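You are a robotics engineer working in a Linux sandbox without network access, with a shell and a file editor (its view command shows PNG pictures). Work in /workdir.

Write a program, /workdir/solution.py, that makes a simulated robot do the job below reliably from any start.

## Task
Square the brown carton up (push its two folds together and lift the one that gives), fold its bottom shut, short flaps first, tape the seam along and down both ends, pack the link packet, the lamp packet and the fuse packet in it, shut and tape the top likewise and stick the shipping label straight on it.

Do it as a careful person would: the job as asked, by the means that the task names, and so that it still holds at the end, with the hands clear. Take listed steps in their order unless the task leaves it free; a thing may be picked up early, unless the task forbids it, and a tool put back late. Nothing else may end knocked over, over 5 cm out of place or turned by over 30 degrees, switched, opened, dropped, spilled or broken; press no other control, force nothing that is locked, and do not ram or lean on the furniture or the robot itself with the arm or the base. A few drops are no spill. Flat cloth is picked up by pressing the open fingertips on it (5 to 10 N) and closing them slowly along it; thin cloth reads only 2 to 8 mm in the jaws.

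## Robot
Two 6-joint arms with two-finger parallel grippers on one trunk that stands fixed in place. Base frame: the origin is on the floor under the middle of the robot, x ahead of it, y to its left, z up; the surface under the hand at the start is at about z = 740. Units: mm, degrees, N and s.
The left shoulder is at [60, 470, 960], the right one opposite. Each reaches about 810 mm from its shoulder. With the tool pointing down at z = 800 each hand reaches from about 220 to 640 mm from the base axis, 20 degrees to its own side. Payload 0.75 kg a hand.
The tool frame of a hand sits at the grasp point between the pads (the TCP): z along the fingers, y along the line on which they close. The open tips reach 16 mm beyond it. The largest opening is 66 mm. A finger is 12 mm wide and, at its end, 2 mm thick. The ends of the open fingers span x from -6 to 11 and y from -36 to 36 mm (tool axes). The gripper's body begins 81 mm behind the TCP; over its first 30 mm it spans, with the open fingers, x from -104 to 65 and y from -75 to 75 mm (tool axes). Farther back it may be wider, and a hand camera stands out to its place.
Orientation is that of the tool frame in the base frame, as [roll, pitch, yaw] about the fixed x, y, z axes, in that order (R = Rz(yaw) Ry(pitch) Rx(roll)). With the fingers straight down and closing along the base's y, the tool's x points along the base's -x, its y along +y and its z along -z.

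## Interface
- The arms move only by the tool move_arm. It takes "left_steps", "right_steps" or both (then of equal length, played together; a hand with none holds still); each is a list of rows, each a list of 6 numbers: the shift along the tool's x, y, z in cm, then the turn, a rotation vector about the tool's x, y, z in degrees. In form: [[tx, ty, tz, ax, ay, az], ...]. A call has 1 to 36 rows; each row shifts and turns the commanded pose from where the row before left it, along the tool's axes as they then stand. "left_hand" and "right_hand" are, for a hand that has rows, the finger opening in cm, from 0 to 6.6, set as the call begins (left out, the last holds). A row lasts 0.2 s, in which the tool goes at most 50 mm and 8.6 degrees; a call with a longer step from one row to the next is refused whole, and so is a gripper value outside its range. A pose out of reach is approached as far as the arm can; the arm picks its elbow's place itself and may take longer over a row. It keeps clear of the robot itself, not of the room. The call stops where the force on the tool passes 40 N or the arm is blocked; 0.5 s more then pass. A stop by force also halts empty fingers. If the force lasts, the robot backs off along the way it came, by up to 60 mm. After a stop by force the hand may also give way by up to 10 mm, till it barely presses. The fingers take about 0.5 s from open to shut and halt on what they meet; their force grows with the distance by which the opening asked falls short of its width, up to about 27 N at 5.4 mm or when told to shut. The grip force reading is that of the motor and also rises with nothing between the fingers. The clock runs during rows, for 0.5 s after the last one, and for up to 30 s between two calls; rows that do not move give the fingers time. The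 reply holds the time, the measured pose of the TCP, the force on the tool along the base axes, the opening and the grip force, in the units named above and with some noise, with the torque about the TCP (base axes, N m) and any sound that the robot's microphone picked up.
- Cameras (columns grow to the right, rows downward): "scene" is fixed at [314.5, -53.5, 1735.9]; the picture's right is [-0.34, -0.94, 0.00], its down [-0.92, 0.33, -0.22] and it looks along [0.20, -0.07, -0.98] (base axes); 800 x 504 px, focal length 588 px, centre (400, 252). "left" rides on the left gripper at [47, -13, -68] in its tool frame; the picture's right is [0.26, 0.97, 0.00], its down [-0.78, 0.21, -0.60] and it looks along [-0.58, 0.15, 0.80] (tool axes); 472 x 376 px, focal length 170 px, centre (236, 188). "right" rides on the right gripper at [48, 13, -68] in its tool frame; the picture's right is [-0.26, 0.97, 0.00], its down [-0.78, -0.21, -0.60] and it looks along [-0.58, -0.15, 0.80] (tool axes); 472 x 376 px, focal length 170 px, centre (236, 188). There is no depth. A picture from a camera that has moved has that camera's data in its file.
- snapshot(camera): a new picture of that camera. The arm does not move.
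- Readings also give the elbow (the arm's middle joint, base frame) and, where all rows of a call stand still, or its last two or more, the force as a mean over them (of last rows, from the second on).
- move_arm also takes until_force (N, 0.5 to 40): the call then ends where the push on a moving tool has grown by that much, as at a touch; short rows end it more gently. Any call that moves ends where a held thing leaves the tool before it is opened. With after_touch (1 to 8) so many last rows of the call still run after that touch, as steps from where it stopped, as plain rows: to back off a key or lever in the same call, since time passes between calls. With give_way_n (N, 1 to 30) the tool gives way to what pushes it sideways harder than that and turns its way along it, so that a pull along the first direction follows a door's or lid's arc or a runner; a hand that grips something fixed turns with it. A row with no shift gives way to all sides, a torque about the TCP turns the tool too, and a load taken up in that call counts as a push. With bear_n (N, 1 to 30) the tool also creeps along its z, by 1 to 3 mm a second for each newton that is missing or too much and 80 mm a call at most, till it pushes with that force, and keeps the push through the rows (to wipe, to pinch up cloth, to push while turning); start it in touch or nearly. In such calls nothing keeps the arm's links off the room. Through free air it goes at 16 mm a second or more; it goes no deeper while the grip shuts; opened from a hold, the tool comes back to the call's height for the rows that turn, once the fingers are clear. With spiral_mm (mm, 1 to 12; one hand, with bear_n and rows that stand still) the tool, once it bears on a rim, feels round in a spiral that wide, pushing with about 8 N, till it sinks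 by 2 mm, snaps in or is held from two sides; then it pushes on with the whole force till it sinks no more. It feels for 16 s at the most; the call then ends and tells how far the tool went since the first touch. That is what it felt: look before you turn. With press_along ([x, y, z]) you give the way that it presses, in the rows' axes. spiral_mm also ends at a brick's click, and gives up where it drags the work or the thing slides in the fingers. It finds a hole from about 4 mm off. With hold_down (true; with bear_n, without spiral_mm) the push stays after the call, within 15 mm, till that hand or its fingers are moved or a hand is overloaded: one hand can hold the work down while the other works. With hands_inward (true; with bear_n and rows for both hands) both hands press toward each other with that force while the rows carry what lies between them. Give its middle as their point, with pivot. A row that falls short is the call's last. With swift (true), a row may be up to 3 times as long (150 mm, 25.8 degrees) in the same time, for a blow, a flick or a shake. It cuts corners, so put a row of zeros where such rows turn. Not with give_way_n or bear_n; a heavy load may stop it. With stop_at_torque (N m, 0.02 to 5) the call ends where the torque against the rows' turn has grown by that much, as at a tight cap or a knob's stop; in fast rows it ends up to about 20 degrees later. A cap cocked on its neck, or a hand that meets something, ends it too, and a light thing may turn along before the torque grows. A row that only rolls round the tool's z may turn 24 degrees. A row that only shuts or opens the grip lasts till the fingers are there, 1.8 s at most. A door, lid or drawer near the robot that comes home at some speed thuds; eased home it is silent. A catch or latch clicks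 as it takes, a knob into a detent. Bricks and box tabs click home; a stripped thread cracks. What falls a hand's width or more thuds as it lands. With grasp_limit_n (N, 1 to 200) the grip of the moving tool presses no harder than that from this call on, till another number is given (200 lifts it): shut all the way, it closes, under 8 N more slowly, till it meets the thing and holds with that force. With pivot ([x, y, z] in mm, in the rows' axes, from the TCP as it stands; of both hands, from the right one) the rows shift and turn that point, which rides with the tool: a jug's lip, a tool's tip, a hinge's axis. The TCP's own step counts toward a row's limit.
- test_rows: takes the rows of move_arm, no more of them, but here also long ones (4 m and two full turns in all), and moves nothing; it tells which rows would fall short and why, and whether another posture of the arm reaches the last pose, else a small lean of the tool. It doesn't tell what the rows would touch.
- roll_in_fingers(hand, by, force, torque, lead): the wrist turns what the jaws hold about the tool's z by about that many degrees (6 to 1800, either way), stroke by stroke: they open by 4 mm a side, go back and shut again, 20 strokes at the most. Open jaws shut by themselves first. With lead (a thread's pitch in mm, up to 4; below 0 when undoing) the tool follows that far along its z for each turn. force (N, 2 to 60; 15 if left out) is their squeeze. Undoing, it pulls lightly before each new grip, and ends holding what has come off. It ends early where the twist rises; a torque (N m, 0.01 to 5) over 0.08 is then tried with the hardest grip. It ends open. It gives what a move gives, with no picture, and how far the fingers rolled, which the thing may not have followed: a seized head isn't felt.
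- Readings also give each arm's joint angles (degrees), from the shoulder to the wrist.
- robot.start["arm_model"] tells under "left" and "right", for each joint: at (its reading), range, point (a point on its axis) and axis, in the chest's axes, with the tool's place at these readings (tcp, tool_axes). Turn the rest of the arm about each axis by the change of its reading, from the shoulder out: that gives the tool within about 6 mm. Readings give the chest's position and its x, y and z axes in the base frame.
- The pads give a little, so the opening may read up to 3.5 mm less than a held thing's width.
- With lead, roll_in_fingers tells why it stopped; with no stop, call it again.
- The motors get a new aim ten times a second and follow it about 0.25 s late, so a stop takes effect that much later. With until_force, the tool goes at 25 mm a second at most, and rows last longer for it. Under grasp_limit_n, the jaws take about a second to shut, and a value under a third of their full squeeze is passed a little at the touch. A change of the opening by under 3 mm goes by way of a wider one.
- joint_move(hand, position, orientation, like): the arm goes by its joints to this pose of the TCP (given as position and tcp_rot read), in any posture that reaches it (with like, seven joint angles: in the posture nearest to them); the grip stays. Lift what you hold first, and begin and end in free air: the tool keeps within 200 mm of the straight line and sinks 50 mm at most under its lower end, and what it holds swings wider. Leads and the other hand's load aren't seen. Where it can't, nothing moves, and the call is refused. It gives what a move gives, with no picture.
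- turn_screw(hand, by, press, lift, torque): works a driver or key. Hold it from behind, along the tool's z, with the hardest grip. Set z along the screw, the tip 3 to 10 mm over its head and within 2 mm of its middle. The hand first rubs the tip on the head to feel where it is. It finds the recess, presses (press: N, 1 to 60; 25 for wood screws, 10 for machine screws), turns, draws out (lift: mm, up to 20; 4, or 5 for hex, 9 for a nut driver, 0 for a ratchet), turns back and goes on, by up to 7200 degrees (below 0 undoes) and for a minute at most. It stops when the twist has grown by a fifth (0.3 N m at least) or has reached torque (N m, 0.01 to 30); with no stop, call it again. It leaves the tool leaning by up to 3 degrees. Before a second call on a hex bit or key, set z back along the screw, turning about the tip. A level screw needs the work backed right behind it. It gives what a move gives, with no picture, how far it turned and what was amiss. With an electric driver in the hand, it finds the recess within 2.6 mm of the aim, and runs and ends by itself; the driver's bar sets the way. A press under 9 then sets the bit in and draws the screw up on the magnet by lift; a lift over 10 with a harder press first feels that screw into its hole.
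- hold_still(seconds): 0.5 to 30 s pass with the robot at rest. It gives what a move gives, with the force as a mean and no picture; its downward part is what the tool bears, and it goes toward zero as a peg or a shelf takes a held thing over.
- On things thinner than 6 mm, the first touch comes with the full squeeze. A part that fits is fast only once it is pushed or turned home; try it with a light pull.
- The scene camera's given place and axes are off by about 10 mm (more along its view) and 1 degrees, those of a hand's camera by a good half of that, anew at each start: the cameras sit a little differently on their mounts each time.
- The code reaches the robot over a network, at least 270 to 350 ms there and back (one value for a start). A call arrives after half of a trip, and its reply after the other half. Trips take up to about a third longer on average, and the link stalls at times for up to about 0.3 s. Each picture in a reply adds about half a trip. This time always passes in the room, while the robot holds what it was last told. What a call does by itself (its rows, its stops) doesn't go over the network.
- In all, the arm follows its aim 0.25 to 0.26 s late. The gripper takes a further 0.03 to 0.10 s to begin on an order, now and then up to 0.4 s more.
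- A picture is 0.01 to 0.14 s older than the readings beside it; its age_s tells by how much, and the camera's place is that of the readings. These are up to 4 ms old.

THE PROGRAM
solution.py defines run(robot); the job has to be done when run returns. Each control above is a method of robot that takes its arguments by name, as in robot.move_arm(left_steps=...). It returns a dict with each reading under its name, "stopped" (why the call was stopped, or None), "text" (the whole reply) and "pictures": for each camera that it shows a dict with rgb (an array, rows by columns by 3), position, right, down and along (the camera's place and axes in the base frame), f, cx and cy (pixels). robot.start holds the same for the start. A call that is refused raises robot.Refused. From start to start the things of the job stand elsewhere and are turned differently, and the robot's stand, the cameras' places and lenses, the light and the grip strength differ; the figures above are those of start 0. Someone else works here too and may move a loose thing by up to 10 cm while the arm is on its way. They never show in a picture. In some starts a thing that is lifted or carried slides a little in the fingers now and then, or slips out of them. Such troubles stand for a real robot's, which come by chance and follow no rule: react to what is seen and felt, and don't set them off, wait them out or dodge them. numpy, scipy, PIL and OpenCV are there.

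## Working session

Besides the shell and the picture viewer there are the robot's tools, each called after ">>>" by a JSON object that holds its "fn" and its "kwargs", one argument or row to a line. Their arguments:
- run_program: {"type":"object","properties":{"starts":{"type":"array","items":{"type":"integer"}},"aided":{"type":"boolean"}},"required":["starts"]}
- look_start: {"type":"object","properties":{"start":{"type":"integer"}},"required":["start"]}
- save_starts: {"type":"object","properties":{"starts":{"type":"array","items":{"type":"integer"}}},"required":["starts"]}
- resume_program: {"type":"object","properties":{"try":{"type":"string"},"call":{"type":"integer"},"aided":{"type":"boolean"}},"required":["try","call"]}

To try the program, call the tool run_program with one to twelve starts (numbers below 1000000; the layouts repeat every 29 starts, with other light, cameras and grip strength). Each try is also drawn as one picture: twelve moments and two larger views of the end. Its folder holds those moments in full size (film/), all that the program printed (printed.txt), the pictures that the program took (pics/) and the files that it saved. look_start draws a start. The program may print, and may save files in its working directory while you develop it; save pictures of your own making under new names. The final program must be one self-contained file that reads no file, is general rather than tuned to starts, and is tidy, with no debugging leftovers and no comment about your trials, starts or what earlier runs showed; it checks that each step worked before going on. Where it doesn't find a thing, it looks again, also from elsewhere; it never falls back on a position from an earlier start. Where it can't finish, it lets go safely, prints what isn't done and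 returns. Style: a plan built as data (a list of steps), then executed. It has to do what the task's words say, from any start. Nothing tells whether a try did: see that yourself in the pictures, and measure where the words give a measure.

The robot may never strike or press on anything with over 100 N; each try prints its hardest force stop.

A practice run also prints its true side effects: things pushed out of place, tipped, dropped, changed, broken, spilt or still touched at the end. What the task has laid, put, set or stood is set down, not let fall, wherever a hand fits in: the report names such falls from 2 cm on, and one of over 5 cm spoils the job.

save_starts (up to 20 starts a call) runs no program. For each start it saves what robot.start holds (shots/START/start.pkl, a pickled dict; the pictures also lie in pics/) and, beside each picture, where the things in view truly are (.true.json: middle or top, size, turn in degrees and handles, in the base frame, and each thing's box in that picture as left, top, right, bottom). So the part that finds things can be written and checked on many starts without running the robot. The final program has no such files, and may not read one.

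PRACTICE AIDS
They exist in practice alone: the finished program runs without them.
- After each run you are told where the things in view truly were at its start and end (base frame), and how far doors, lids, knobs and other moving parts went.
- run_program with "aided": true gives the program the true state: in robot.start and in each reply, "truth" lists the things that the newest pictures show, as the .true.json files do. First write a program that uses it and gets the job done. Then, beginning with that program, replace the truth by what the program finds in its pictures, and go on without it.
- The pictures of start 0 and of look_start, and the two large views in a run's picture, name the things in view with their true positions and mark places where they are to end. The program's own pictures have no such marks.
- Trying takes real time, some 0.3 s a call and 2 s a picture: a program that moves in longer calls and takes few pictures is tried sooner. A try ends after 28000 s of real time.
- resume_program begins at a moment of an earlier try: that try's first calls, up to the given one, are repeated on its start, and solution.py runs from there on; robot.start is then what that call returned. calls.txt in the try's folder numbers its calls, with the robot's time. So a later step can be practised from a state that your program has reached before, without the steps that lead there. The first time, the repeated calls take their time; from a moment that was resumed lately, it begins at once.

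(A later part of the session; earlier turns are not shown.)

```bash
cd /workdir; cat src/a_geometry.py src/b_arms.py
```

```text
import collections
import contextlib
import functools
import itertools
import re

import cv2
import numpy as np
from scipy.optimize import least_squares
from scipy.spatial import ConvexHull
from scipy.spatial.transform import Rotation

HANDS = ("left", "right")
TABLE = 740.0
X, Y, Z = np.eye(3)


# ---------------------------------------------------------------- geometry

def unit(v):
    v = np.asarray(v, float)
    return v / np.maximum(np.linalg.norm(v, axis=-1, keepdims=True), 1e-12)


def spin(degrees):
    """Rotation matrix of a rotation vector given in degrees."""
    return cv2.Rodrigues(np.radians(np.asarray(degrees, float)))[0]


def spin_of(R):
    return Rotation.from_matrix(R[:3, :3]).as_rotvec(degrees=True)


def pose(p=(0, 0, 0), R=np.eye(3)):
    T = np.eye(4)
    T[:3, :3], T[:3, 3] = R, p
    return T


def inv(T):
    return pose(-T[:3, :3].T @ T[:3, 3], T[:3, :3].T)


def at(T, points):
    return np.asarray(points, float) @ T[:3, :3].T + T[:3, 3]


def about(point, degrees):
    """The turn by a rotation vector about an axis through a point."""
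    R = spin(degrees)
    return pose(np.asarray(point, float) - R @ point, R)


def on_table(x, y, yaw, z=0.0):
    return pose((x, y, TABLE + z), spin(Z * yaw))


def shifted(T, by):
    return pose(by) @ T


def heading(v):
    return float(np.degrees(np.arctan2(v[1], v[0])))


def wrap(angle, period=360.0):
    return (angle + period / 2) % period - period / 2


def aim(z, x=None, y=None):
    """Axes with the given z, and with x or y as near to the hint as may be."""
    z = unit(z)
    if x is None:
        x = np.cross(y, z)
    x = unit(x - z * np.dot(x, z))
    return np.column_stack([x, np.cross(z, x), z])


def blend(A, B, s):
    turn = spin_of(A[:3, :3].T @ B[:3, :3])
    return pose(A[:3, 3] + s * (B[:3, 3] - A[:3, 3]), A[:3, :3] @ spin(s * turn))


def gap(A, B):
    """Distance and angle between two poses."""
    return np.linalg.norm(A[:3, 3] - B[:3, 3]), np.linalg.norm(spin_of(A[:3, :3].T @ B[:3, :3]))


class Solid:
    """A convex body: its corners, face planes and edges."""

    def __init__(self, points):
        hull = ConvexHull(np.asarray(points, float))
        self.points = hull.points[hull.vertices]
        self.planes, face = np.unique(hull.equations.round(5) + 0.0, axis=0, return_inverse=True)
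        face = face.ravel()
        edges, sides = [], []
        for i, (corners, neighbours) in enumerate(zip(hull.simplices, hull.neighbors)):
            for k, j in enumerate(neighbours):
                if i < j and face[i] != face[j]:
                    edges.append(hull.points[np.delete(corners, k)])
                    sides.append((face[i], face[j]))
        self.edges, self.sides = np.array(edges), np.array(sides)
        self.skin = np.vstack([np.linspace(a, b, int(np.linalg.norm(b - a) / 16) + 2) for a, b in edges])

    def depth(self, points):
        """About how far points lie outside the body; below zero inside."""
        return (points @ self.planes[:, :3].T + self.planes[:, 3]).max(-1)

    def hit(self, eye, rays):
        """How far along each ray the body is met; infinite where it is missed."""
        slope = rays @ self.planes[:, :3].T
        slope[abs(slope) < 1e-9] = 1e-9
        t = -(self.planes[:, :3] @ eye + self.planes[:, 3]) / slope
        enter = np.where(slope < 0, t, 0).max(-1)
        leave = np.where(slope > 0, t, np.inf).min(-1)
        return np.where(enter < leave, enter, np.inf)

    def outline(self, eye):
        facing = self.planes[:, :3] @ eye + self.planes[:, 3] > 0
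        return self.edges[facing[self.sides[:, 0]] != facing[self.sides[:, 1]]]


def block(xs, ys, zs):
    return Solid(list(itertools.product(xs, ys, zs)))


def disc(x, y, radius, zs, n=24):
    turns = np.arange(n) * 2 * np.pi / n
    return Solid([(x + radius * np.cos(a), y + radius * np.sin(a), z) for a in turns for z in zs])


def placed(solids, T):
    return [(solid, T) for solid in solids]


def skin(parts):
    return np.vstack([at(T, solid.skin) for solid, T in parts])


def clearance(parts, others):
    """About how far the edges of some (solid, pose) parts keep from the others."""
    points = skin(parts)
    return min((solid.depth(at(inv(T), points)).min() for solid, T in others), default=np.inf)


def cast(parts, eye, rays):
    """Distance to the nearest of the parts along each ray; infinite where none is met."""
    return np.min([solid.hit(at(inv(T), eye), rays @ T[:3, :3]) for solid, T in parts], 0)


# ---------------------------------------------------------------- arms

class Trouble(Exception):
    """A step did not work."""


JOINTS = [0, 1, 3, 4, 5, 6]
FRICTION = np.array([0.08, 0.7, 0.35, 0.15, 0.15, 0.15])      # degrees that a moving joint trails
LINK_LOADS = ((1, 0.8, (12, 0, 207)), (2, 0.79, (0, 0, 106)), (3, 0.42, (0, 0, 51)),
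              (4, 0.42, (0, 0, 47)), (5, 0.6, (-8, 0, -110)))
SAG = np.array([0, 0.11, 0.13, 0.7, 0.2, 3.0])                 # degrees for each N m of own weight
GIVE = np.array([0.78, 0.13, 0.15, 0.7, 0.4, 3.0])             # degrees for each N m from outside
BIAS = np.array([0, 0.5, 0.3, 0, 0, 0])                        # degrees by which a joint stands short anyway
DOWN = aim(-Z, x=-X)
PARK = {"left": pose((330, 380, 1020), DOWN), "right": pose((330, -560, 1020), DOWN)}
UPRIGHT = np.array([0, 0, 0, 0, 60, 0])
STRIDE = np.array([4.5, 4.5, 6, 13, 11, 16])                   # degrees in a row through free air
OTHER = {"left": "right", "right": "left"}
HEEL, TOE = np.array([10.0, 0.0, 15.0]), np.array([0.0, 0.0, 15.0])   # the tips' two corners
TIP = np.array([5.0, 0.0, 16.0])                               # middle of the fingertips, tool axes
HAND_SOLIDS = [block((-22, 30), (-75, 75), (-112, -81)), block((-30, 30), (-30, 30), (-225, -110)),
               block((-130, -62), (-32, 32), (-165, -105)), block((36, 62), (-26, 26), (-95, -64))]
LINK_SOLIDS = {1: block((-30, 85), (-45, 45), (60, 330)), 2: block((-30, 30), (-45, 45), (-30, 200)),
               3: block((-35, 35), (-40, 40), (0, 120))}
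# The table, the robot's own beam, and the back of the table, where the leaflet leans.
FURNITURE = [block((0, 1200), (-1200, 1200), (400, TABLE)), block((-200, 160), (-600, 600), (400, 860)),
             Solid([(x, y, z) for x, z in ((665, TABLE), (1200, TABLE), (790, 1080), (1200, 1080)) for y in (-560, 20)])]


@functools.cache
def fingers(opening):
    corners = [(0, -1, 15), (10, -1, 15), (0, 1, 15), (10, 1, 15), (-22, 4, -55), (26, 4, -55),
               (-22, 24, -55), (26, 28, -55), (-20, 4, -81), (20, 4, -81), (-20, 22, -81), (20, 22, -81)]
    return [Solid([(x, side * (opening / 2 + y), z) for x, y, z in corners]) for side in (1, -1)]


def finger_end(opening, side):
    """The wedge that a finger's end shows to the cameras."""
    corners = [(0.35, -0.9, 13.7), (9.9, -0.9, 13.7), (0.35, 0.6, 13.7), (9.9, 0.6, 13.7),
               (-11.4, 2.25, -20), (16.6, 2.25, -20), (-11.4, 10, -20), (16.6, 15.5, -20)]
    return Solid([(x, side * (opening / 2 + y), z) for x, y, z in corners])


def tilted(tilt, toward, yaw=None):
    """Tool axes: fingers down, turned by yaw, then leant so that they point toward a heading.

    Without a yaw, the camera ends up under the hand.
    """
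    return spin(spin(Z * toward) @ -Y * tilt) @ spin(Z * (toward if yaw is None else yaw)) @ DOWN


def tips_at(point, R, spot=TIP):
    """The tool pose that puts the fingertips, or another spot of the tool, at a place."""
    return pose(np.asarray(point, float) - R @ spot, R)


def by_hand(moments):
    """Turn a list of {hand: value} into {hand: list of values}."""
    return {name: [moment[name] for moment in moments] for name in moments[0]}


class Arm:
    """One arm: its kinematics, what its readings are off by, and what it was last told."""

    def __init__(self, name, start):
        model = start["arm_model"][name]
        points = np.array(model["point"])
        upper = points[3] - points[1]
        self.name = name
        self.sign = np.sign(model["axis"][0][2])
        self.shoulder = points[1] + np.round(start["chest position"])
        self.upper = np.linalg.norm(upper)
        self.fore = np.linalg.norm(points[5] - points[3])
        self.hand = np.linalg.norm(model["tcp"] - points[5])
        ahead = spin(Z * self.sign * model["at"][0]) @ X
        self.crook = np.degrees(np.arctan2(upper @ ahead, upper[2])) - model["at"][1]
        self.limits = np.array(model["range"])[JOINTS]
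        self.axes = np.array([Z * self.sign, Y, Y, Z * self.sign, Y, Z * self.sign])
        self.links = np.array([self.shoulder, 0 * Z, spin(Y * self.crook) @ Z * self.upper,
                               Z * (self.fore - 100), Z * 100, Z * self.hand])
        self.base, self.offset = np.eye(4), np.zeros(6)
        self.lean, self.trim, self.bent = np.zeros((3, 6))
        self.habits = np.column_stack([FRICTION, -np.ones(6), BIAS])
        self.doubt = np.tile(np.diag([0.15, 0.35, 0.5]) ** 2, (6, 1, 1))
        self.push, self.spot, self.held = np.zeros(3), TIP, []
        self.read(start)
        self.goal, self.told = self.q.copy(), self.frames(self.q)[-1]
        picture = start["pictures"][name]
        self.given_mount = inv(self.told) @ camera_pose(picture)
        self.mount = self.given_mount

    def read(self, reply):
        turn = Rotation.from_euler("xyz", reply[self.name + "_tcp_rot"], degrees=True)
        tool = pose(reply[self.name + "_position"], turn.as_matrix())
        coarse = np.array(reply[self.name + "_joint angles"])[JOINTS]
        self.q = self.refine(tool, coarse)
        self.opening = reply[self.name + "_gripper_width"]
        self.force = np.array(reply[self.name + "_ft_force"])

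    def frames(self, q):
        T, frames = np.eye(4), []
        for link, axis, angle in zip(self.links, self.axes, q):
            T = T @ pose(link, spin(axis * angle))
            frames.append(T)
        return frames

    def jacobian(self, q):
        """Tool shift in mm and turn in degrees for one degree of each joint."""
        frames = self.frames(q)
        axes = np.array([F[:3, :3] @ a for F, a in zip(frames, self.axes)])
        levers = np.array([frames[-1][:3, 3] - F[:3, 3] for F in frames])
        return np.vstack([np.radians(np.cross(axes, levers)).T, axes.T])

    def refine(self, tool, q):
        """Joint readings near q that give this tool reading."""
        for _ in range(3):
            now, J = self.frames(q)[-1], self.jacobian(q)
            miss = np.r_[tool[:3, 3] - now[:3, 3], spin_of(tool[:3, :3] @ now[:3, :3].T)]
            q = q + np.linalg.solve(J.T @ J + 0.3 * np.eye(6), J.T @ miss)
        return q

    def place(self, q):
        """Where the tool truly is at these joint readings."""
        return self.base @ self.frames(q + self.offset)[-1]

    @property
    def now(self):
        return self.place(self.q)

    @property
    def aimed(self):
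        return self.place(self.goal)

    def postures(self, tool):
        """All joint readings, elbow up, that truly put the tool there."""
        T = inv(self.base) @ tool
        wrist = T[:3, 3] - self.hand * T[:3, 2] - self.shoulder
        bend = (wrist @ wrist - self.upper ** 2 - self.fore ** 2) / (2 * self.upper * self.fore)
        if abs(bend) > 1:
            return []
        bend = np.arccos(bend)
        lift = np.arctan2(np.hypot(*wrist[:2]), wrist[2]) - np.arctan2(
            self.fore * np.sin(bend), self.upper + self.fore * np.cos(bend))
        lift, bend, swing = np.degrees(lift), np.degrees(bend), heading(wrist)
        R = (spin(Z * swing) @ spin(Y * (lift + bend))).T @ T[:3, :3]
        found = []
        for way in (1, -1):
            roll, pitch = heading(way * R[:, 2]), way * np.degrees(np.arccos(np.clip(R[2, 2], -1, 1)))
            twist = heading(((spin(Z * roll) @ spin(Y * pitch)).T @ R)[:, 0])
            q = np.array([swing * self.sign, lift - self.crook, bend + self.crook,
                          roll * self.sign, pitch, twist * self.sign]) - self.offset
            if (q > self.limits[:, 0] + 2).all() and (q < self.limits[:, 1] - 2).all() and q[2] > 20:
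                found.append(q)
        return found

    def solve(self, tool, near):
        found = self.postures(tool)
        if not found:
            raise Trouble(f"the {self.name} hand cannot reach {tool[:3, 3].round()}")
        return min(found, key=lambda q: abs(q - near).sum())

    def onward(self, q, tool, most=60):
        """The next joint readings on a way."""
        then = self.solve(tool, q)
        if abs(then - q).max() > most:
            raise Trouble(f"the {self.name} wrist would have to flip")
        return then

    def effort(self, q):
        """How unhandy a posture is: far from the present one, twisted, or near a joint's limit."""
        return abs(q - self.goal).sum() + 3 * abs(q[3]) + 40 * max(0, abs(q).max() - 145)

    def entry(self, way):
        """The handiest posture at the first pose from which the others can be reached in turn, or None."""
        if not all(self.postures(tool) for tool in way):
            return None
        for first in sorted(self.postures(way[0]), key=self.effort):
            with contextlib.suppress(Trouble):
                q = first
                for start, end in zip(way, way[1:]):
                    rows = int(np.max(np.divide(gap(start, end), (30, 6)))) + 1
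                    for row in range(rows):
                        q = self.onward(q, blend(start, end, (row + 1) / rows), 35)
                return first
        return None

    def parts(self, q):
        """The solids of the fingers, the hand, the links and what is held."""
        frames = [self.base @ F for F in self.frames(q + self.offset)]
        return (placed(fingers(round(self.opening)) + HAND_SOLIDS, frames[-1])
                + [(solid, frames[link]) for link, solid in LINK_SOLIDS.items()]
                + [(solid, frames[-1] @ T) for solid, T in self.held])

    def sag(self, q):
        frames, torque = self.frames(q), np.zeros(6)
        for link, mass, centre in LINK_LOADS:
            point = at(frames[link], centre)
            for j, F in enumerate(frames[:link + 1]):
                lever, axis = point - F[:3, 3], F[:3, :3] @ self.axes[j]
                torque[j] += 0.00981 * mass * (lever[0] * axis[1] - lever[1] * axis[0])
        return SAG * torque

    def traits(self):
        """What keeps each joint from its command: friction, weight and a bias. habits are their gains."""
        return np.column_stack([self.lean, self.sag(self.goal), np.ones(6)])

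    def learn(self):
        """Refit the habits to where a move through free air has ended."""
        traits = self.traits()
        spread = np.einsum("jik,jk->ji", self.doubt, traits)
        gain = spread / ((spread * traits).sum(1, keepdims=True) + 0.35 ** 2)
        self.habits = self.habits + gain * np.clip(self.goal - self.q, -1.2, 1.2)[:, None]
        self.doubt = self.doubt - gain[:, :, None] * spread[:, None, :]

    def give(self, q, force, spot):
        """How much further the joints must be sent for a spot of the tool to bear a force."""
        J, lever = self.jacobian(q), self.frames(q)[-1][:3, :3] @ spot
        return GIVE * (np.degrees(J[:3].T @ force) + J[3:].T @ np.cross(lever, force)) / 1000

    def order(self, q):
        """The pose to command so that the soft joints arrive at q and push as they should."""
        bent = self.give(q, self.push, self.spot)
        step = q + bent - self.goal - self.bent
        self.lean = np.clip(np.where(abs(step) < 1e-3, 0.7, 1.0) * self.lean + step / 0.25, -1, 1)
        self.goal, self.bent = q, bent
        return self.frames(q + (self.habits * self.traits()).sum(1) + bent + self.trim)[-1]

    def slacken(self):
        """After a stop, the command is where the arm stands."""
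        self.goal, self.told = self.q.copy(), self.frames(self.q)[-1]
        self.lean, self.trim, self.bent = np.zeros((3, 6))
        self.push = np.zeros(3)


class Body:
    """Both arms, moved by true tool poses."""

    def __init__(self, robot):
        self.robot = robot
        self.arms = {name: Arm(name, robot.start) for name in HANDS}
        self.left, self.right = self.arms["left"], self.arms["right"]
        self.sounds = []

    def take(self, reply):
        for arm in self.arms.values():
            arm.read(reply)
        self.sounds += re.findall(r"\w+", str(reply.get("heard") or ""))
        return reply["stopped"]

    def wait(self, seconds=0.5):
        self.take(self.robot.hold_still(seconds=seconds))

    def obstacles(self):
        """What the arms have to keep clear of, as (solid, pose) parts."""
        return placed(FURNITURE, np.eye(4))

    def routes(self, goals):
        """Ways by the joints to the goals, as rows: the straight one first, then higher and wider ones."""
        ends = {name: (self.arms[name].goal, q) for name, q in goals.items()}
        rise = np.array([0, -9, 0, 0, 0, 0])
        steps = sorted(itertools.product(range(4), repeat=2), key=sum)
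        for wide, (first, last) in itertools.product((False, True), steps):
            stops = []
            for name, (start, end) in ends.items():
                rest = self.arms[name].solve(PARK[name], UPRIGHT)[:3]
                stops.append([start, start + first * rise, *[np.r_[rest, q[3:]] for q in (start, end) if wide],
                              end + last * rise, end])
            stops = np.swapaxes(stops, 0, 1)
            rows = [np.linspace(a, b, int(np.ceil(np.linalg.norm((b - a) / STRIDE, axis=1).max())) + 1)[1:]
                    for a, b in zip(stops, stops[1:])]
            yield dict(zip(goals, np.swapaxes(np.vstack([stops[:1], *rows]), 0, 1)))

    def room(self, route, obstacles):
        """By how much a route keeps farther from everything than it has to."""
        kept = []
        for row in zip(*route.values()):
            parts = {name: arm.parts(dict(zip(route, row)).get(name, arm.goal)) for name, arm in self.arms.items()}
            kept.append([clearance(parts[name], obstacles + parts[OTHER[name]]) for name in route])
        kept = np.array(kept)
        away = 3 * np.arange(len(kept))[:, None] - 4
        return (kept - np.minimum(np.minimum(kept[0] + away, kept[-1] + away[::-1]), 22)).min()

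    def swing(self, goals, **options):
        """Go through free air by the joints, round what is in the way."""
        obstacles, best = self.obstacles(), (-np.inf, None)
        for route in self.routes(goals):
            best = max(best, (self.room(route, obstacles), route), key=lambda tried: tried[0])
            if best[0] >= 0:
                break
        if best[0] < -14:
            raise Trouble(f"there is no free way for the {' and '.join(goals)} hand")
        for name in goals:
            self.arms[name].trim = np.zeros(6)
        eased = {name: [*rows[:-1], 0.3 * rows[-2:][0] + 0.7 * rows[-1], rows[-1]] for name, rows in best[1].items()}
        self.play({name: [(q, np.zeros(3)) for q in rows] for name, rows in eased.items()}, **options)
        for name in goals:
            if not self.arms[name].held:
                self.arms[name].learn()

    def park(self, *names):
        goals = {name: self.arms[name].solve(PARK[name], UPRIGHT) for name in names or HANDS}
        goals = {name: q for name, q in goals.items() if abs(q - self.arms[name].goal).max() > 1}
        if goals:
            self.swing(goals)

    def reach(self, left=None, right=None, **options):
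        """Swing to the first of a hand's poses, in a posture in which it can go on through the others."""
        goals = {name: self.arms[name].entry(np.reshape(way, (-1, 4, 4)))
                 for name, way in zip(HANDS, (left, right)) if way is not None}
        for name, q in goals.items():
            if q is None:
                raise Trouble(f"the {name} hand cannot reach all that it has to")
        self.swing(goals, **options)

    def move(self, left=None, right=None, push=None, speed=140.0, turn=28.0, rest=0, **options):
        """Move along straight lines through tool poses; both hands keep in step.

        push gives, for a hand, the force that it is to bear with: one, or one for each pose.
        """
        ways = {}
        for name, way in zip(HANDS, (left, right)):
            arm = self.arms[name]
            if way is not None or name in (push or {}):
                poses = np.reshape(arm.aimed if way is None else way, (-1, 4, 4))
                forces = np.reshape((push or {}).get(name, arm.push), (-1, 3))
                ways[name] = [(arm.aimed, arm.push)] + [(poses[:k + 1][-1], forces[:k + 1][-1])
                                                        for k in range(max(len(poses), len(forces)))]
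        legs = max(map(len, ways.values()))
        ways = {name: way + way[-1:] * (legs - len(way)) for name, way in ways.items()}
        track = {name: [(self.arms[name].goal, None)] for name in ways}
        for i in range(1, legs):
            spans = [(*gap(way[i - 1][0], way[i][0]), np.linalg.norm(way[i][1] - way[i - 1][1]))
                     for way in ways.values()]
            rows = max(1, int(np.ceil(np.max(np.divide(spans, (speed, turn, 15))) / 0.2 - 1e-6)))
            for name, way in ways.items():
                (start, first), (end, last) = way[i - 1:i + 1]
                for share in np.arange(1, rows + 1) / rows:
                    q = self.arms[name].onward(track[name][-1][0], blend(start, end, share))
                    track[name].append((q, first + share * (last - first)))
        self.play({name: goals[1:] + goals[-1:] * rest for name, goals in track.items()}, **options)

    def play(self, track, carrying=False, **options):
        """Send joint goals with their pushes, one for each row. Losing hold ends only a carrying move."""
        done, count = 0, len(next(iter(track.values())))
        for _ in range(count + 3):
            part, rows = range(done, min(count, done + 36)), {}
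            for name, goals in track.items():
                arm, steps = self.arms[name], []
                for i in part:
                    q, arm.push = goals[i]
                    told = arm.order(q)
                    step, arm.told = inv(arm.told) @ told, told
                    steps.append(np.r_[step[:3, 3] / 10, spin_of(step)])
                rows[name + "_steps"] = np.array(steps)
            longest = max((np.linalg.norm(r.reshape(-1, 2, 3), axis=2) / (4.95, 8.5)).max() for r in rows.values())
            extra = {"swift": True} if longest > 1 else {}
            stopped = self.take(self.robot.move_arm(**{k: r.tolist() for k, r in rows.items()}, **options, **extra))
            if not stopped:
                done = part.stop
                if done == count:
                    return
            elif "left the tool" in stopped and not carrying:
                row = re.search(r"row (\d+)", stopped)
                done = part[min(int(row[1]), len(part)) - 1 if row else -1]
                for name in track:
                    self.arms[name].told = self.arms[name].frames(self.arms[name].q)[-1]
            else:
                break
        for name in track:
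            self.arms[name].slacken()
        raise Trouble(f"a move was stopped: {stopped}")

    def stay(self, names, rows=1, **options):
        self.play({name: [(self.arms[name].goal, self.arms[name].push)] * rows for name in names}, **options)

    def grip(self, rows=3, limit=None, **openings):
        """Set finger openings, in mm."""
        options = {name + "_hand": width / 10 for name, width in openings.items()}
        if limit:
            options["grasp_limit_n"] = limit
        self.stay(openings, rows, **options)

    def settle(self, *names, within=2.2, tries=2):
        """Trim the commands of hands in free air till they stand where they were sent."""
        for _ in range(tries):
            late = [self.arms[n] for n in names
                    if np.max(np.divide(gap(self.arms[n].now, self.arms[n].aimed), (1, 0.5))) > within]
            if not late:
                return
            for arm in late:
                miss = arm.goal - arm.q
                arm.trim = arm.trim + 0.8 * miss
                arm.lean = np.where(abs(miss) > 0.1, np.sign(miss), arm.lean) / 0.7
            self.stay([arm.name for arm in late])

    def withdraw(self, *names):
        """Stop pushing, then draw the hands back and up as far as they can go."""
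        self.move(push={name: np.zeros(3) for name in names})
        for name in names:
            arm = self.arms[name]
            back = arm.aimed @ pose(-30 * Z)
            for way in ([back, shifted(back, 60 * Z)], [back], [shifted(arm.aimed, 25 * Z)]):
                with contextlib.suppress(Trouble):
                    self.move(**{name: way}, speed=80)
                    break
```

```bash
cd /workdir; cat src/d_things.py src/f_bench.py
```

```text
# ---------------------------------------------------------------- the things

LONG, WIDE, CARD, FLAP = 200.0, 140.0, 3.5, 71.5     # the carton's inner size, board and flaps
WALLS = (("front", LONG, 48.0), ("right", WIDE, 44.0), ("back", LONG, 48.0), ("left", WIDE, 44.0))
WALL_SOLIDS = [block((0, length), (-half, half), (-CARD, 0)) for _, length, half in WALLS]
FLAP_SOLIDS = {end: [block((3, length - 3), (0, end * FLAP), (-CARD, 0)) for _, length, _ in WALLS]
               for end in (-1, 1)}
FLAT_SKEW = 2.2
FLAT_SHAPE = [oblong((-170, 170), (-119, 119))]
PACKETS = {"link": (50.0, 110.0, 35.0), "lamp": (52.0, 85.0, 38.0), "fuse": (45.0, 85.0, 30.0)}
PACKET_SOLIDS = {name: block((-w / 2, w / 2), (-l / 2, l / 2), (0, h)) for name, (w, l, h) in PACKETS.items()}
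TABLE_SOLID = block((0, 1000), (-1000, 0), (-0.01, 0))
HOLLOW = block((-101, 101), (-44, 44), (-71, 71))
# The gun lies on its side plate: x toward its head, z up.
HANDLE = Solid([(x, -17 + a * y, 29 + b * z) for x in (-152, -27) for y, z in ((11, 12), (8, 15))
                for a, b in itertools.product((1, -1), repeat=2)])
TAPE_ROLL, ROLLER = disc(35, 5, 57, (6, 54)), disc(143, -51, 11, (6, 54), 12)
PLATE = Solid([(x, y, z) for z in (0, 5)
               for x, y in ((-42, 21), (69, 20), (149, -51), (144, -59), (0, -40), (-42, -30))])
GUN = [HANDLE, TAPE_ROLL, ROLLER, PLATE]
# The label on its feeder: x along the label, away from the end that stands out.
FEEDER_TOP = 75.0
LABEL, FEEDER = block((-50, 50), (-30, 30), (-0.3, 0.3)), block((-28, 92), (-60, 60), (-FEEDER_TOP, -0.5))


def carton_parts(T, skew=FLAT_SKEW, bottom=(0, 0, 0, 0), top=(0, 0, 0, 0)):
    """Walls, bottom flaps and top flaps. T lies on the front wall's outer face, y toward the top."""
    hinge, walls = T @ pose((-LONG / 2, 0, CARD)), []
    for (_, length, _), bend in zip(WALLS, (skew, 180 - skew) * 2):
        walls.append(hinge)
        hinge = hinge @ pose(X * length, spin(-Y * bend))
    parts = list(zip(WALL_SOLIDS, walls))
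    for end, angles in ((-1, bottom), (1, top)):
        parts += [(solid, wall @ pose(Y * end * half, spin(X * end * angle)))
                  for solid, wall, (_, _, half), angle in zip(FLAP_SOLIDS[end], walls, WALLS, angles)]
    return parts


# A carton's state: where its middle is, its yaw, its roll about its length, its skew, its flaps.
PLACE, ROLL, SKEW, FLAPS = slice(0, 3), 3, 4, {-1: slice(5, 9), 1: slice(9, 13)}


def carton_model(state):
    """The pose of the middle of a carton that rests on the table, and its parts."""
    skew = np.radians(state[SKEW])
    middle = on_table(*state[PLACE]) @ pose(R=spin(X * state[ROLL]))
    corner = pose((-WIDE / 2 * np.cos(skew), 0, -CARD - WIDE / 2 * np.sin(skew)))
    parts = carton_parts(middle @ corner, state[SKEW], state[FLAPS[-1]], state[FLAPS[1]])
    lift = pose(Z * (TABLE - min(at(T, solid.points)[:, 2].min() for solid, T in parts)))
    return lift @ middle, [(solid, lift @ T) for solid, T in parts]


def carton_shape(state):
    """The carton's parts with its hollow filled in when it stands, as that is too dark to see through."""
    middle, parts = carton_model(state)
    return parts + [(HOLLOW, middle)] * bool(abs(state[ROLL]) > 45)


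FLAT_PARTS = carton_parts(pose(-WIDE / 2 * X))


def flat_parts(place):
    T = on_table(*place)
    return [(solid, T @ part) for solid, part in FLAT_PARTS]


def flat_state(place):
    return np.r_[place, 0, FLAT_SKEW, np.zeros(8)]


def parts_of(name, place):
    if name == "label":
        return placed([LABEL, FEEDER], on_table(*place, FEEDER_TOP))
    return placed(GUN if name == "gun" else [PACKET_SOLIDS[name]], on_table(*place))


def find_flat(views):
    return search(views, "card", 10, FLAT_SHAPE, np.arange(-175, 5, 5), ((200, 800), (-600, 300)))[0]


def find_packet(views, name):
    """How well a packet is seen, and where. The same goes for the next two."""
    width, length, height = PACKETS[name]
    shape = [oblong((-width / 2, width / 2), (-length / 2, length / 2))]
    guesses = search(views, name, height, shape, np.arange(-90, 90, 7.5), ((180, 760), (-420, 420)), "table card")
    return best_fit(views, lambda p: parts_of(name, p), guesses[:2], (10, 10, 6), name)


def find_gun(views):
    shape = [cv2.convexHull(np.float32(solid.points[:, :2]))[:, 0] for solid in GUN[:2]]
    guesses = search(views, "red tape", 48, shape, np.arange(-180, 180, 6), ((200, 800), (-780, -250)), "table card")
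    return best_fit(views, lambda p: parts_of("gun", p)[:2], guesses[:2], (10, 10, 4), "red tape", None)


def find_label(views):
    guesses = search(views, "white", FEEDER_TOP, [oblong((-50, 50), (-30, 30))], np.arange(-60, 61, 5),
                     ((380, 760), (-100, 260)), "dark")
    share, place = best_fit(views, lambda p: parts_of("label", p)[:1], guesses, (10, 10, 4), "white", "dark")
    return 1.5 * share, fit(views, lambda p: parts_of("label", p)[:1], place, (10, 10, 4), "white", None)[1]


FINDERS = {"gun": find_gun, "label": find_label,
           **{name: functools.partial(find_packet, name=name) for name in PACKETS}}


# ---------------------------------------------------------------- the bench

SURVEY = {"left": ((430, 150, 920, 45, -135, -135), (440, 70, 940, 45, -60, -60), (400, -30, 900, 30, -60, -90),
                   (340, 210, 930, 45, -60, 135), (500, -30, 910, 45, -90, 90), (310, -100, 930, 30, -60, 45)),
          "right": ((460, -470, 970, 30, -105, 120), (330, -260, 920, 30, -15, 45), (420, -20, 920, 30, -30, 30),
                    (460, -370, 920, 30, 60, -105), (390, -40, 910, 15, 150, -45), (420, -200, 910, 30, 165, -90))}
# Places from which a hand's camera overlooks its side of the table.
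LOOKOUTS = {"left": ((320, 190, 1010, 0, 0, 0), (400, 230, 1020, 10, -90, -70), (310, 20, 1060, 0, 0, -20)),
            "right": ((330, -480, 1000, 0, 0, 0), (440, -440, 1020, 15, 90, 80), (420, -640, 980, 0, 0, 60))}


class Bench(Body):
    """The robot with its cameras, and what it knows of the things on the table."""

    def __init__(self, robot):
        super().__init__(robot)
        self.balance, self.places, self.taken = {}, {}, {}
        self.scene = self.table = self.carton = None
        self.surveys = 0

    def things(self, *but):
        """The solids of what lies on the table; the carton is taken as one lump."""
        parts = [part for name, place in self.places.items() if name not in but for part in parts_of(name, place)]
        if "carton" not in but:
            corners = np.vstack([at(T, solid.points) for solid, T in carton_model(self.carton)[1]])
            parts.append((Solid(corners), np.eye(4)))
        return parts

    def obstacles(self):
        if self.carton is None:
            return super().obstacles() + [(FURNITURE[0], pose(Z * 90))]
        return super().obstacles() + self.things()

    def let_go(self, hand, opening):
        self.grip(**{hand: opening})
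        self.arms[hand].held = []
        self.taken.pop(hand, None)

    def look(self, name):
        view = View(name, self.robot.snapshot(camera=name)["pictures"][name], self.balance.get(name))
        self.balance[name] = view.balance
        if name in HANDS:
            arm = self.arms[name]
            arm.q = view.q = arm.refine(view.given @ inv(arm.given_mount), arm.q)
            view.camera = arm.now @ arm.mount
        elif self.scene is not None:
            view.camera = self.scene
        if self.scene is not None:
            for arm in self.arms.values():
                view.blockers += arm.parts(arm.q)[:2 if arm.name == name else -len(arm.held) or None]
        return view

    def views(self, *names):
        return [self.look(name) for name in ("scene",) + names]

    def survey(self):
        """Look at the table from many places and calibrate arms and cameras on it."""
        self.scene = self.carton = None
        self.park()
        views = self.views(*HANDS)
        for name in HANDS:
            for stand in SURVEY[name]:
                tool = pose(stand[:3] + Z * 15 * self.surveys, tilted(*stand[3:]))
                self.swing({name: self.arms[name].solve(tool, UPRIGHT)})
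                views.append(self.look(name))
            self.park(name)
        self.surveys += 1
        places, shares = calibrate(self, views)
        if np.percentile(shares, 20) < 0.3 or np.median(shares) < 0.5:
            raise Trouble("the pictures of the flat carton do not agree")
        self.scene, self.table = views[0].camera, on_table(*places["table"])
        self.carton = flat_state(places["carton"])
        self.find(*FINDERS)

    def seek(self, hands, judge):
        """Judge pictures from where the hands are, then from elsewhere, till judge is content."""
        if judge(self.views(*hands)):
            return True
        free = [name for name in hands if not self.arms[name].held and not self.arms[name].push.any()]
        for stands in zip(*(LOOKOUTS[name] for name in free)):
            self.reach(**{name: pose(stand[:3], tilted(*stand[3:])) for name, stand in zip(free, stands)},
                       **{name + "_hand": 6.6 for name in free})
            if judge(self.views(*hands)):
                return True
        return False

    def find(self, *names, hands=HANDS):
        """Look where packets, gun or label are now."""
        missing = list(names)

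        def judge(views):
            for name in list(missing):
                share, place = FINDERS[name](views)
                if share > 0.3:
                    self.places[name] = place
                    missing.remove(name)
            return not missing

        if not self.seek(hands, judge):
            raise Trouble("cannot find the " + " or the ".join(missing))

    def locate(self, *hands, skew=2.0, flaps=None, rolls=()):
        """Look where the carton is now and how it is bent; gives how far it is from where it was thought.

        skew and flaps tell how unsure those angles are; rolls are other ways in which it may stand.
        """
        before = self.carton
        spread = np.r_[14, 14, 4, 0, skew, np.zeros(8)]
        spread[FLAPS[self.upper_end]] = flaps or 0

        def judge(views):
            guesses = [np.r_[before[PLACE], roll, before[SKEW:]] for roll in (before[ROLL], *rolls)]
            how = (spread, "card tape", "table grey")
            share, state = best_fit(views, carton_shape, guesses, *how)
            if share < 0.75:
                guesses = [state] + [align(views, carton_shape, guess, *how) for guess in guesses] if skew else []
                guesses += [flat_state(find_flat(views))] * int(before[ROLL] == 0)
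                share, state = best_fit(views, carton_shape, guesses, *how)
            if share > 0.35:
                self.carton = state if 7 < state[SKEW] < 168 else flat_state(state[PLACE])
            return share > 0.35

        if not self.seek(hands, judge):
            raise Trouble("cannot make out the carton")
        return np.linalg.norm((self.carton - before)[PLACE] * (1, 1, 2))

    @property
    def upper_end(self):
        """-1 while the carton's bottom is up, else 1."""
        return -1 if self.carton[ROLL] < 0 else 1

    @property
    def middle(self):
        return carton_model(self.carton)[0]

    @property
    def rim(self):
        """The middle of the upper long hinges' plane: x to the right along the seam, y away, z up."""
        return pose(self.middle[:3, 3] + 48 * Z, spin(Z * self.carton[2]))
```

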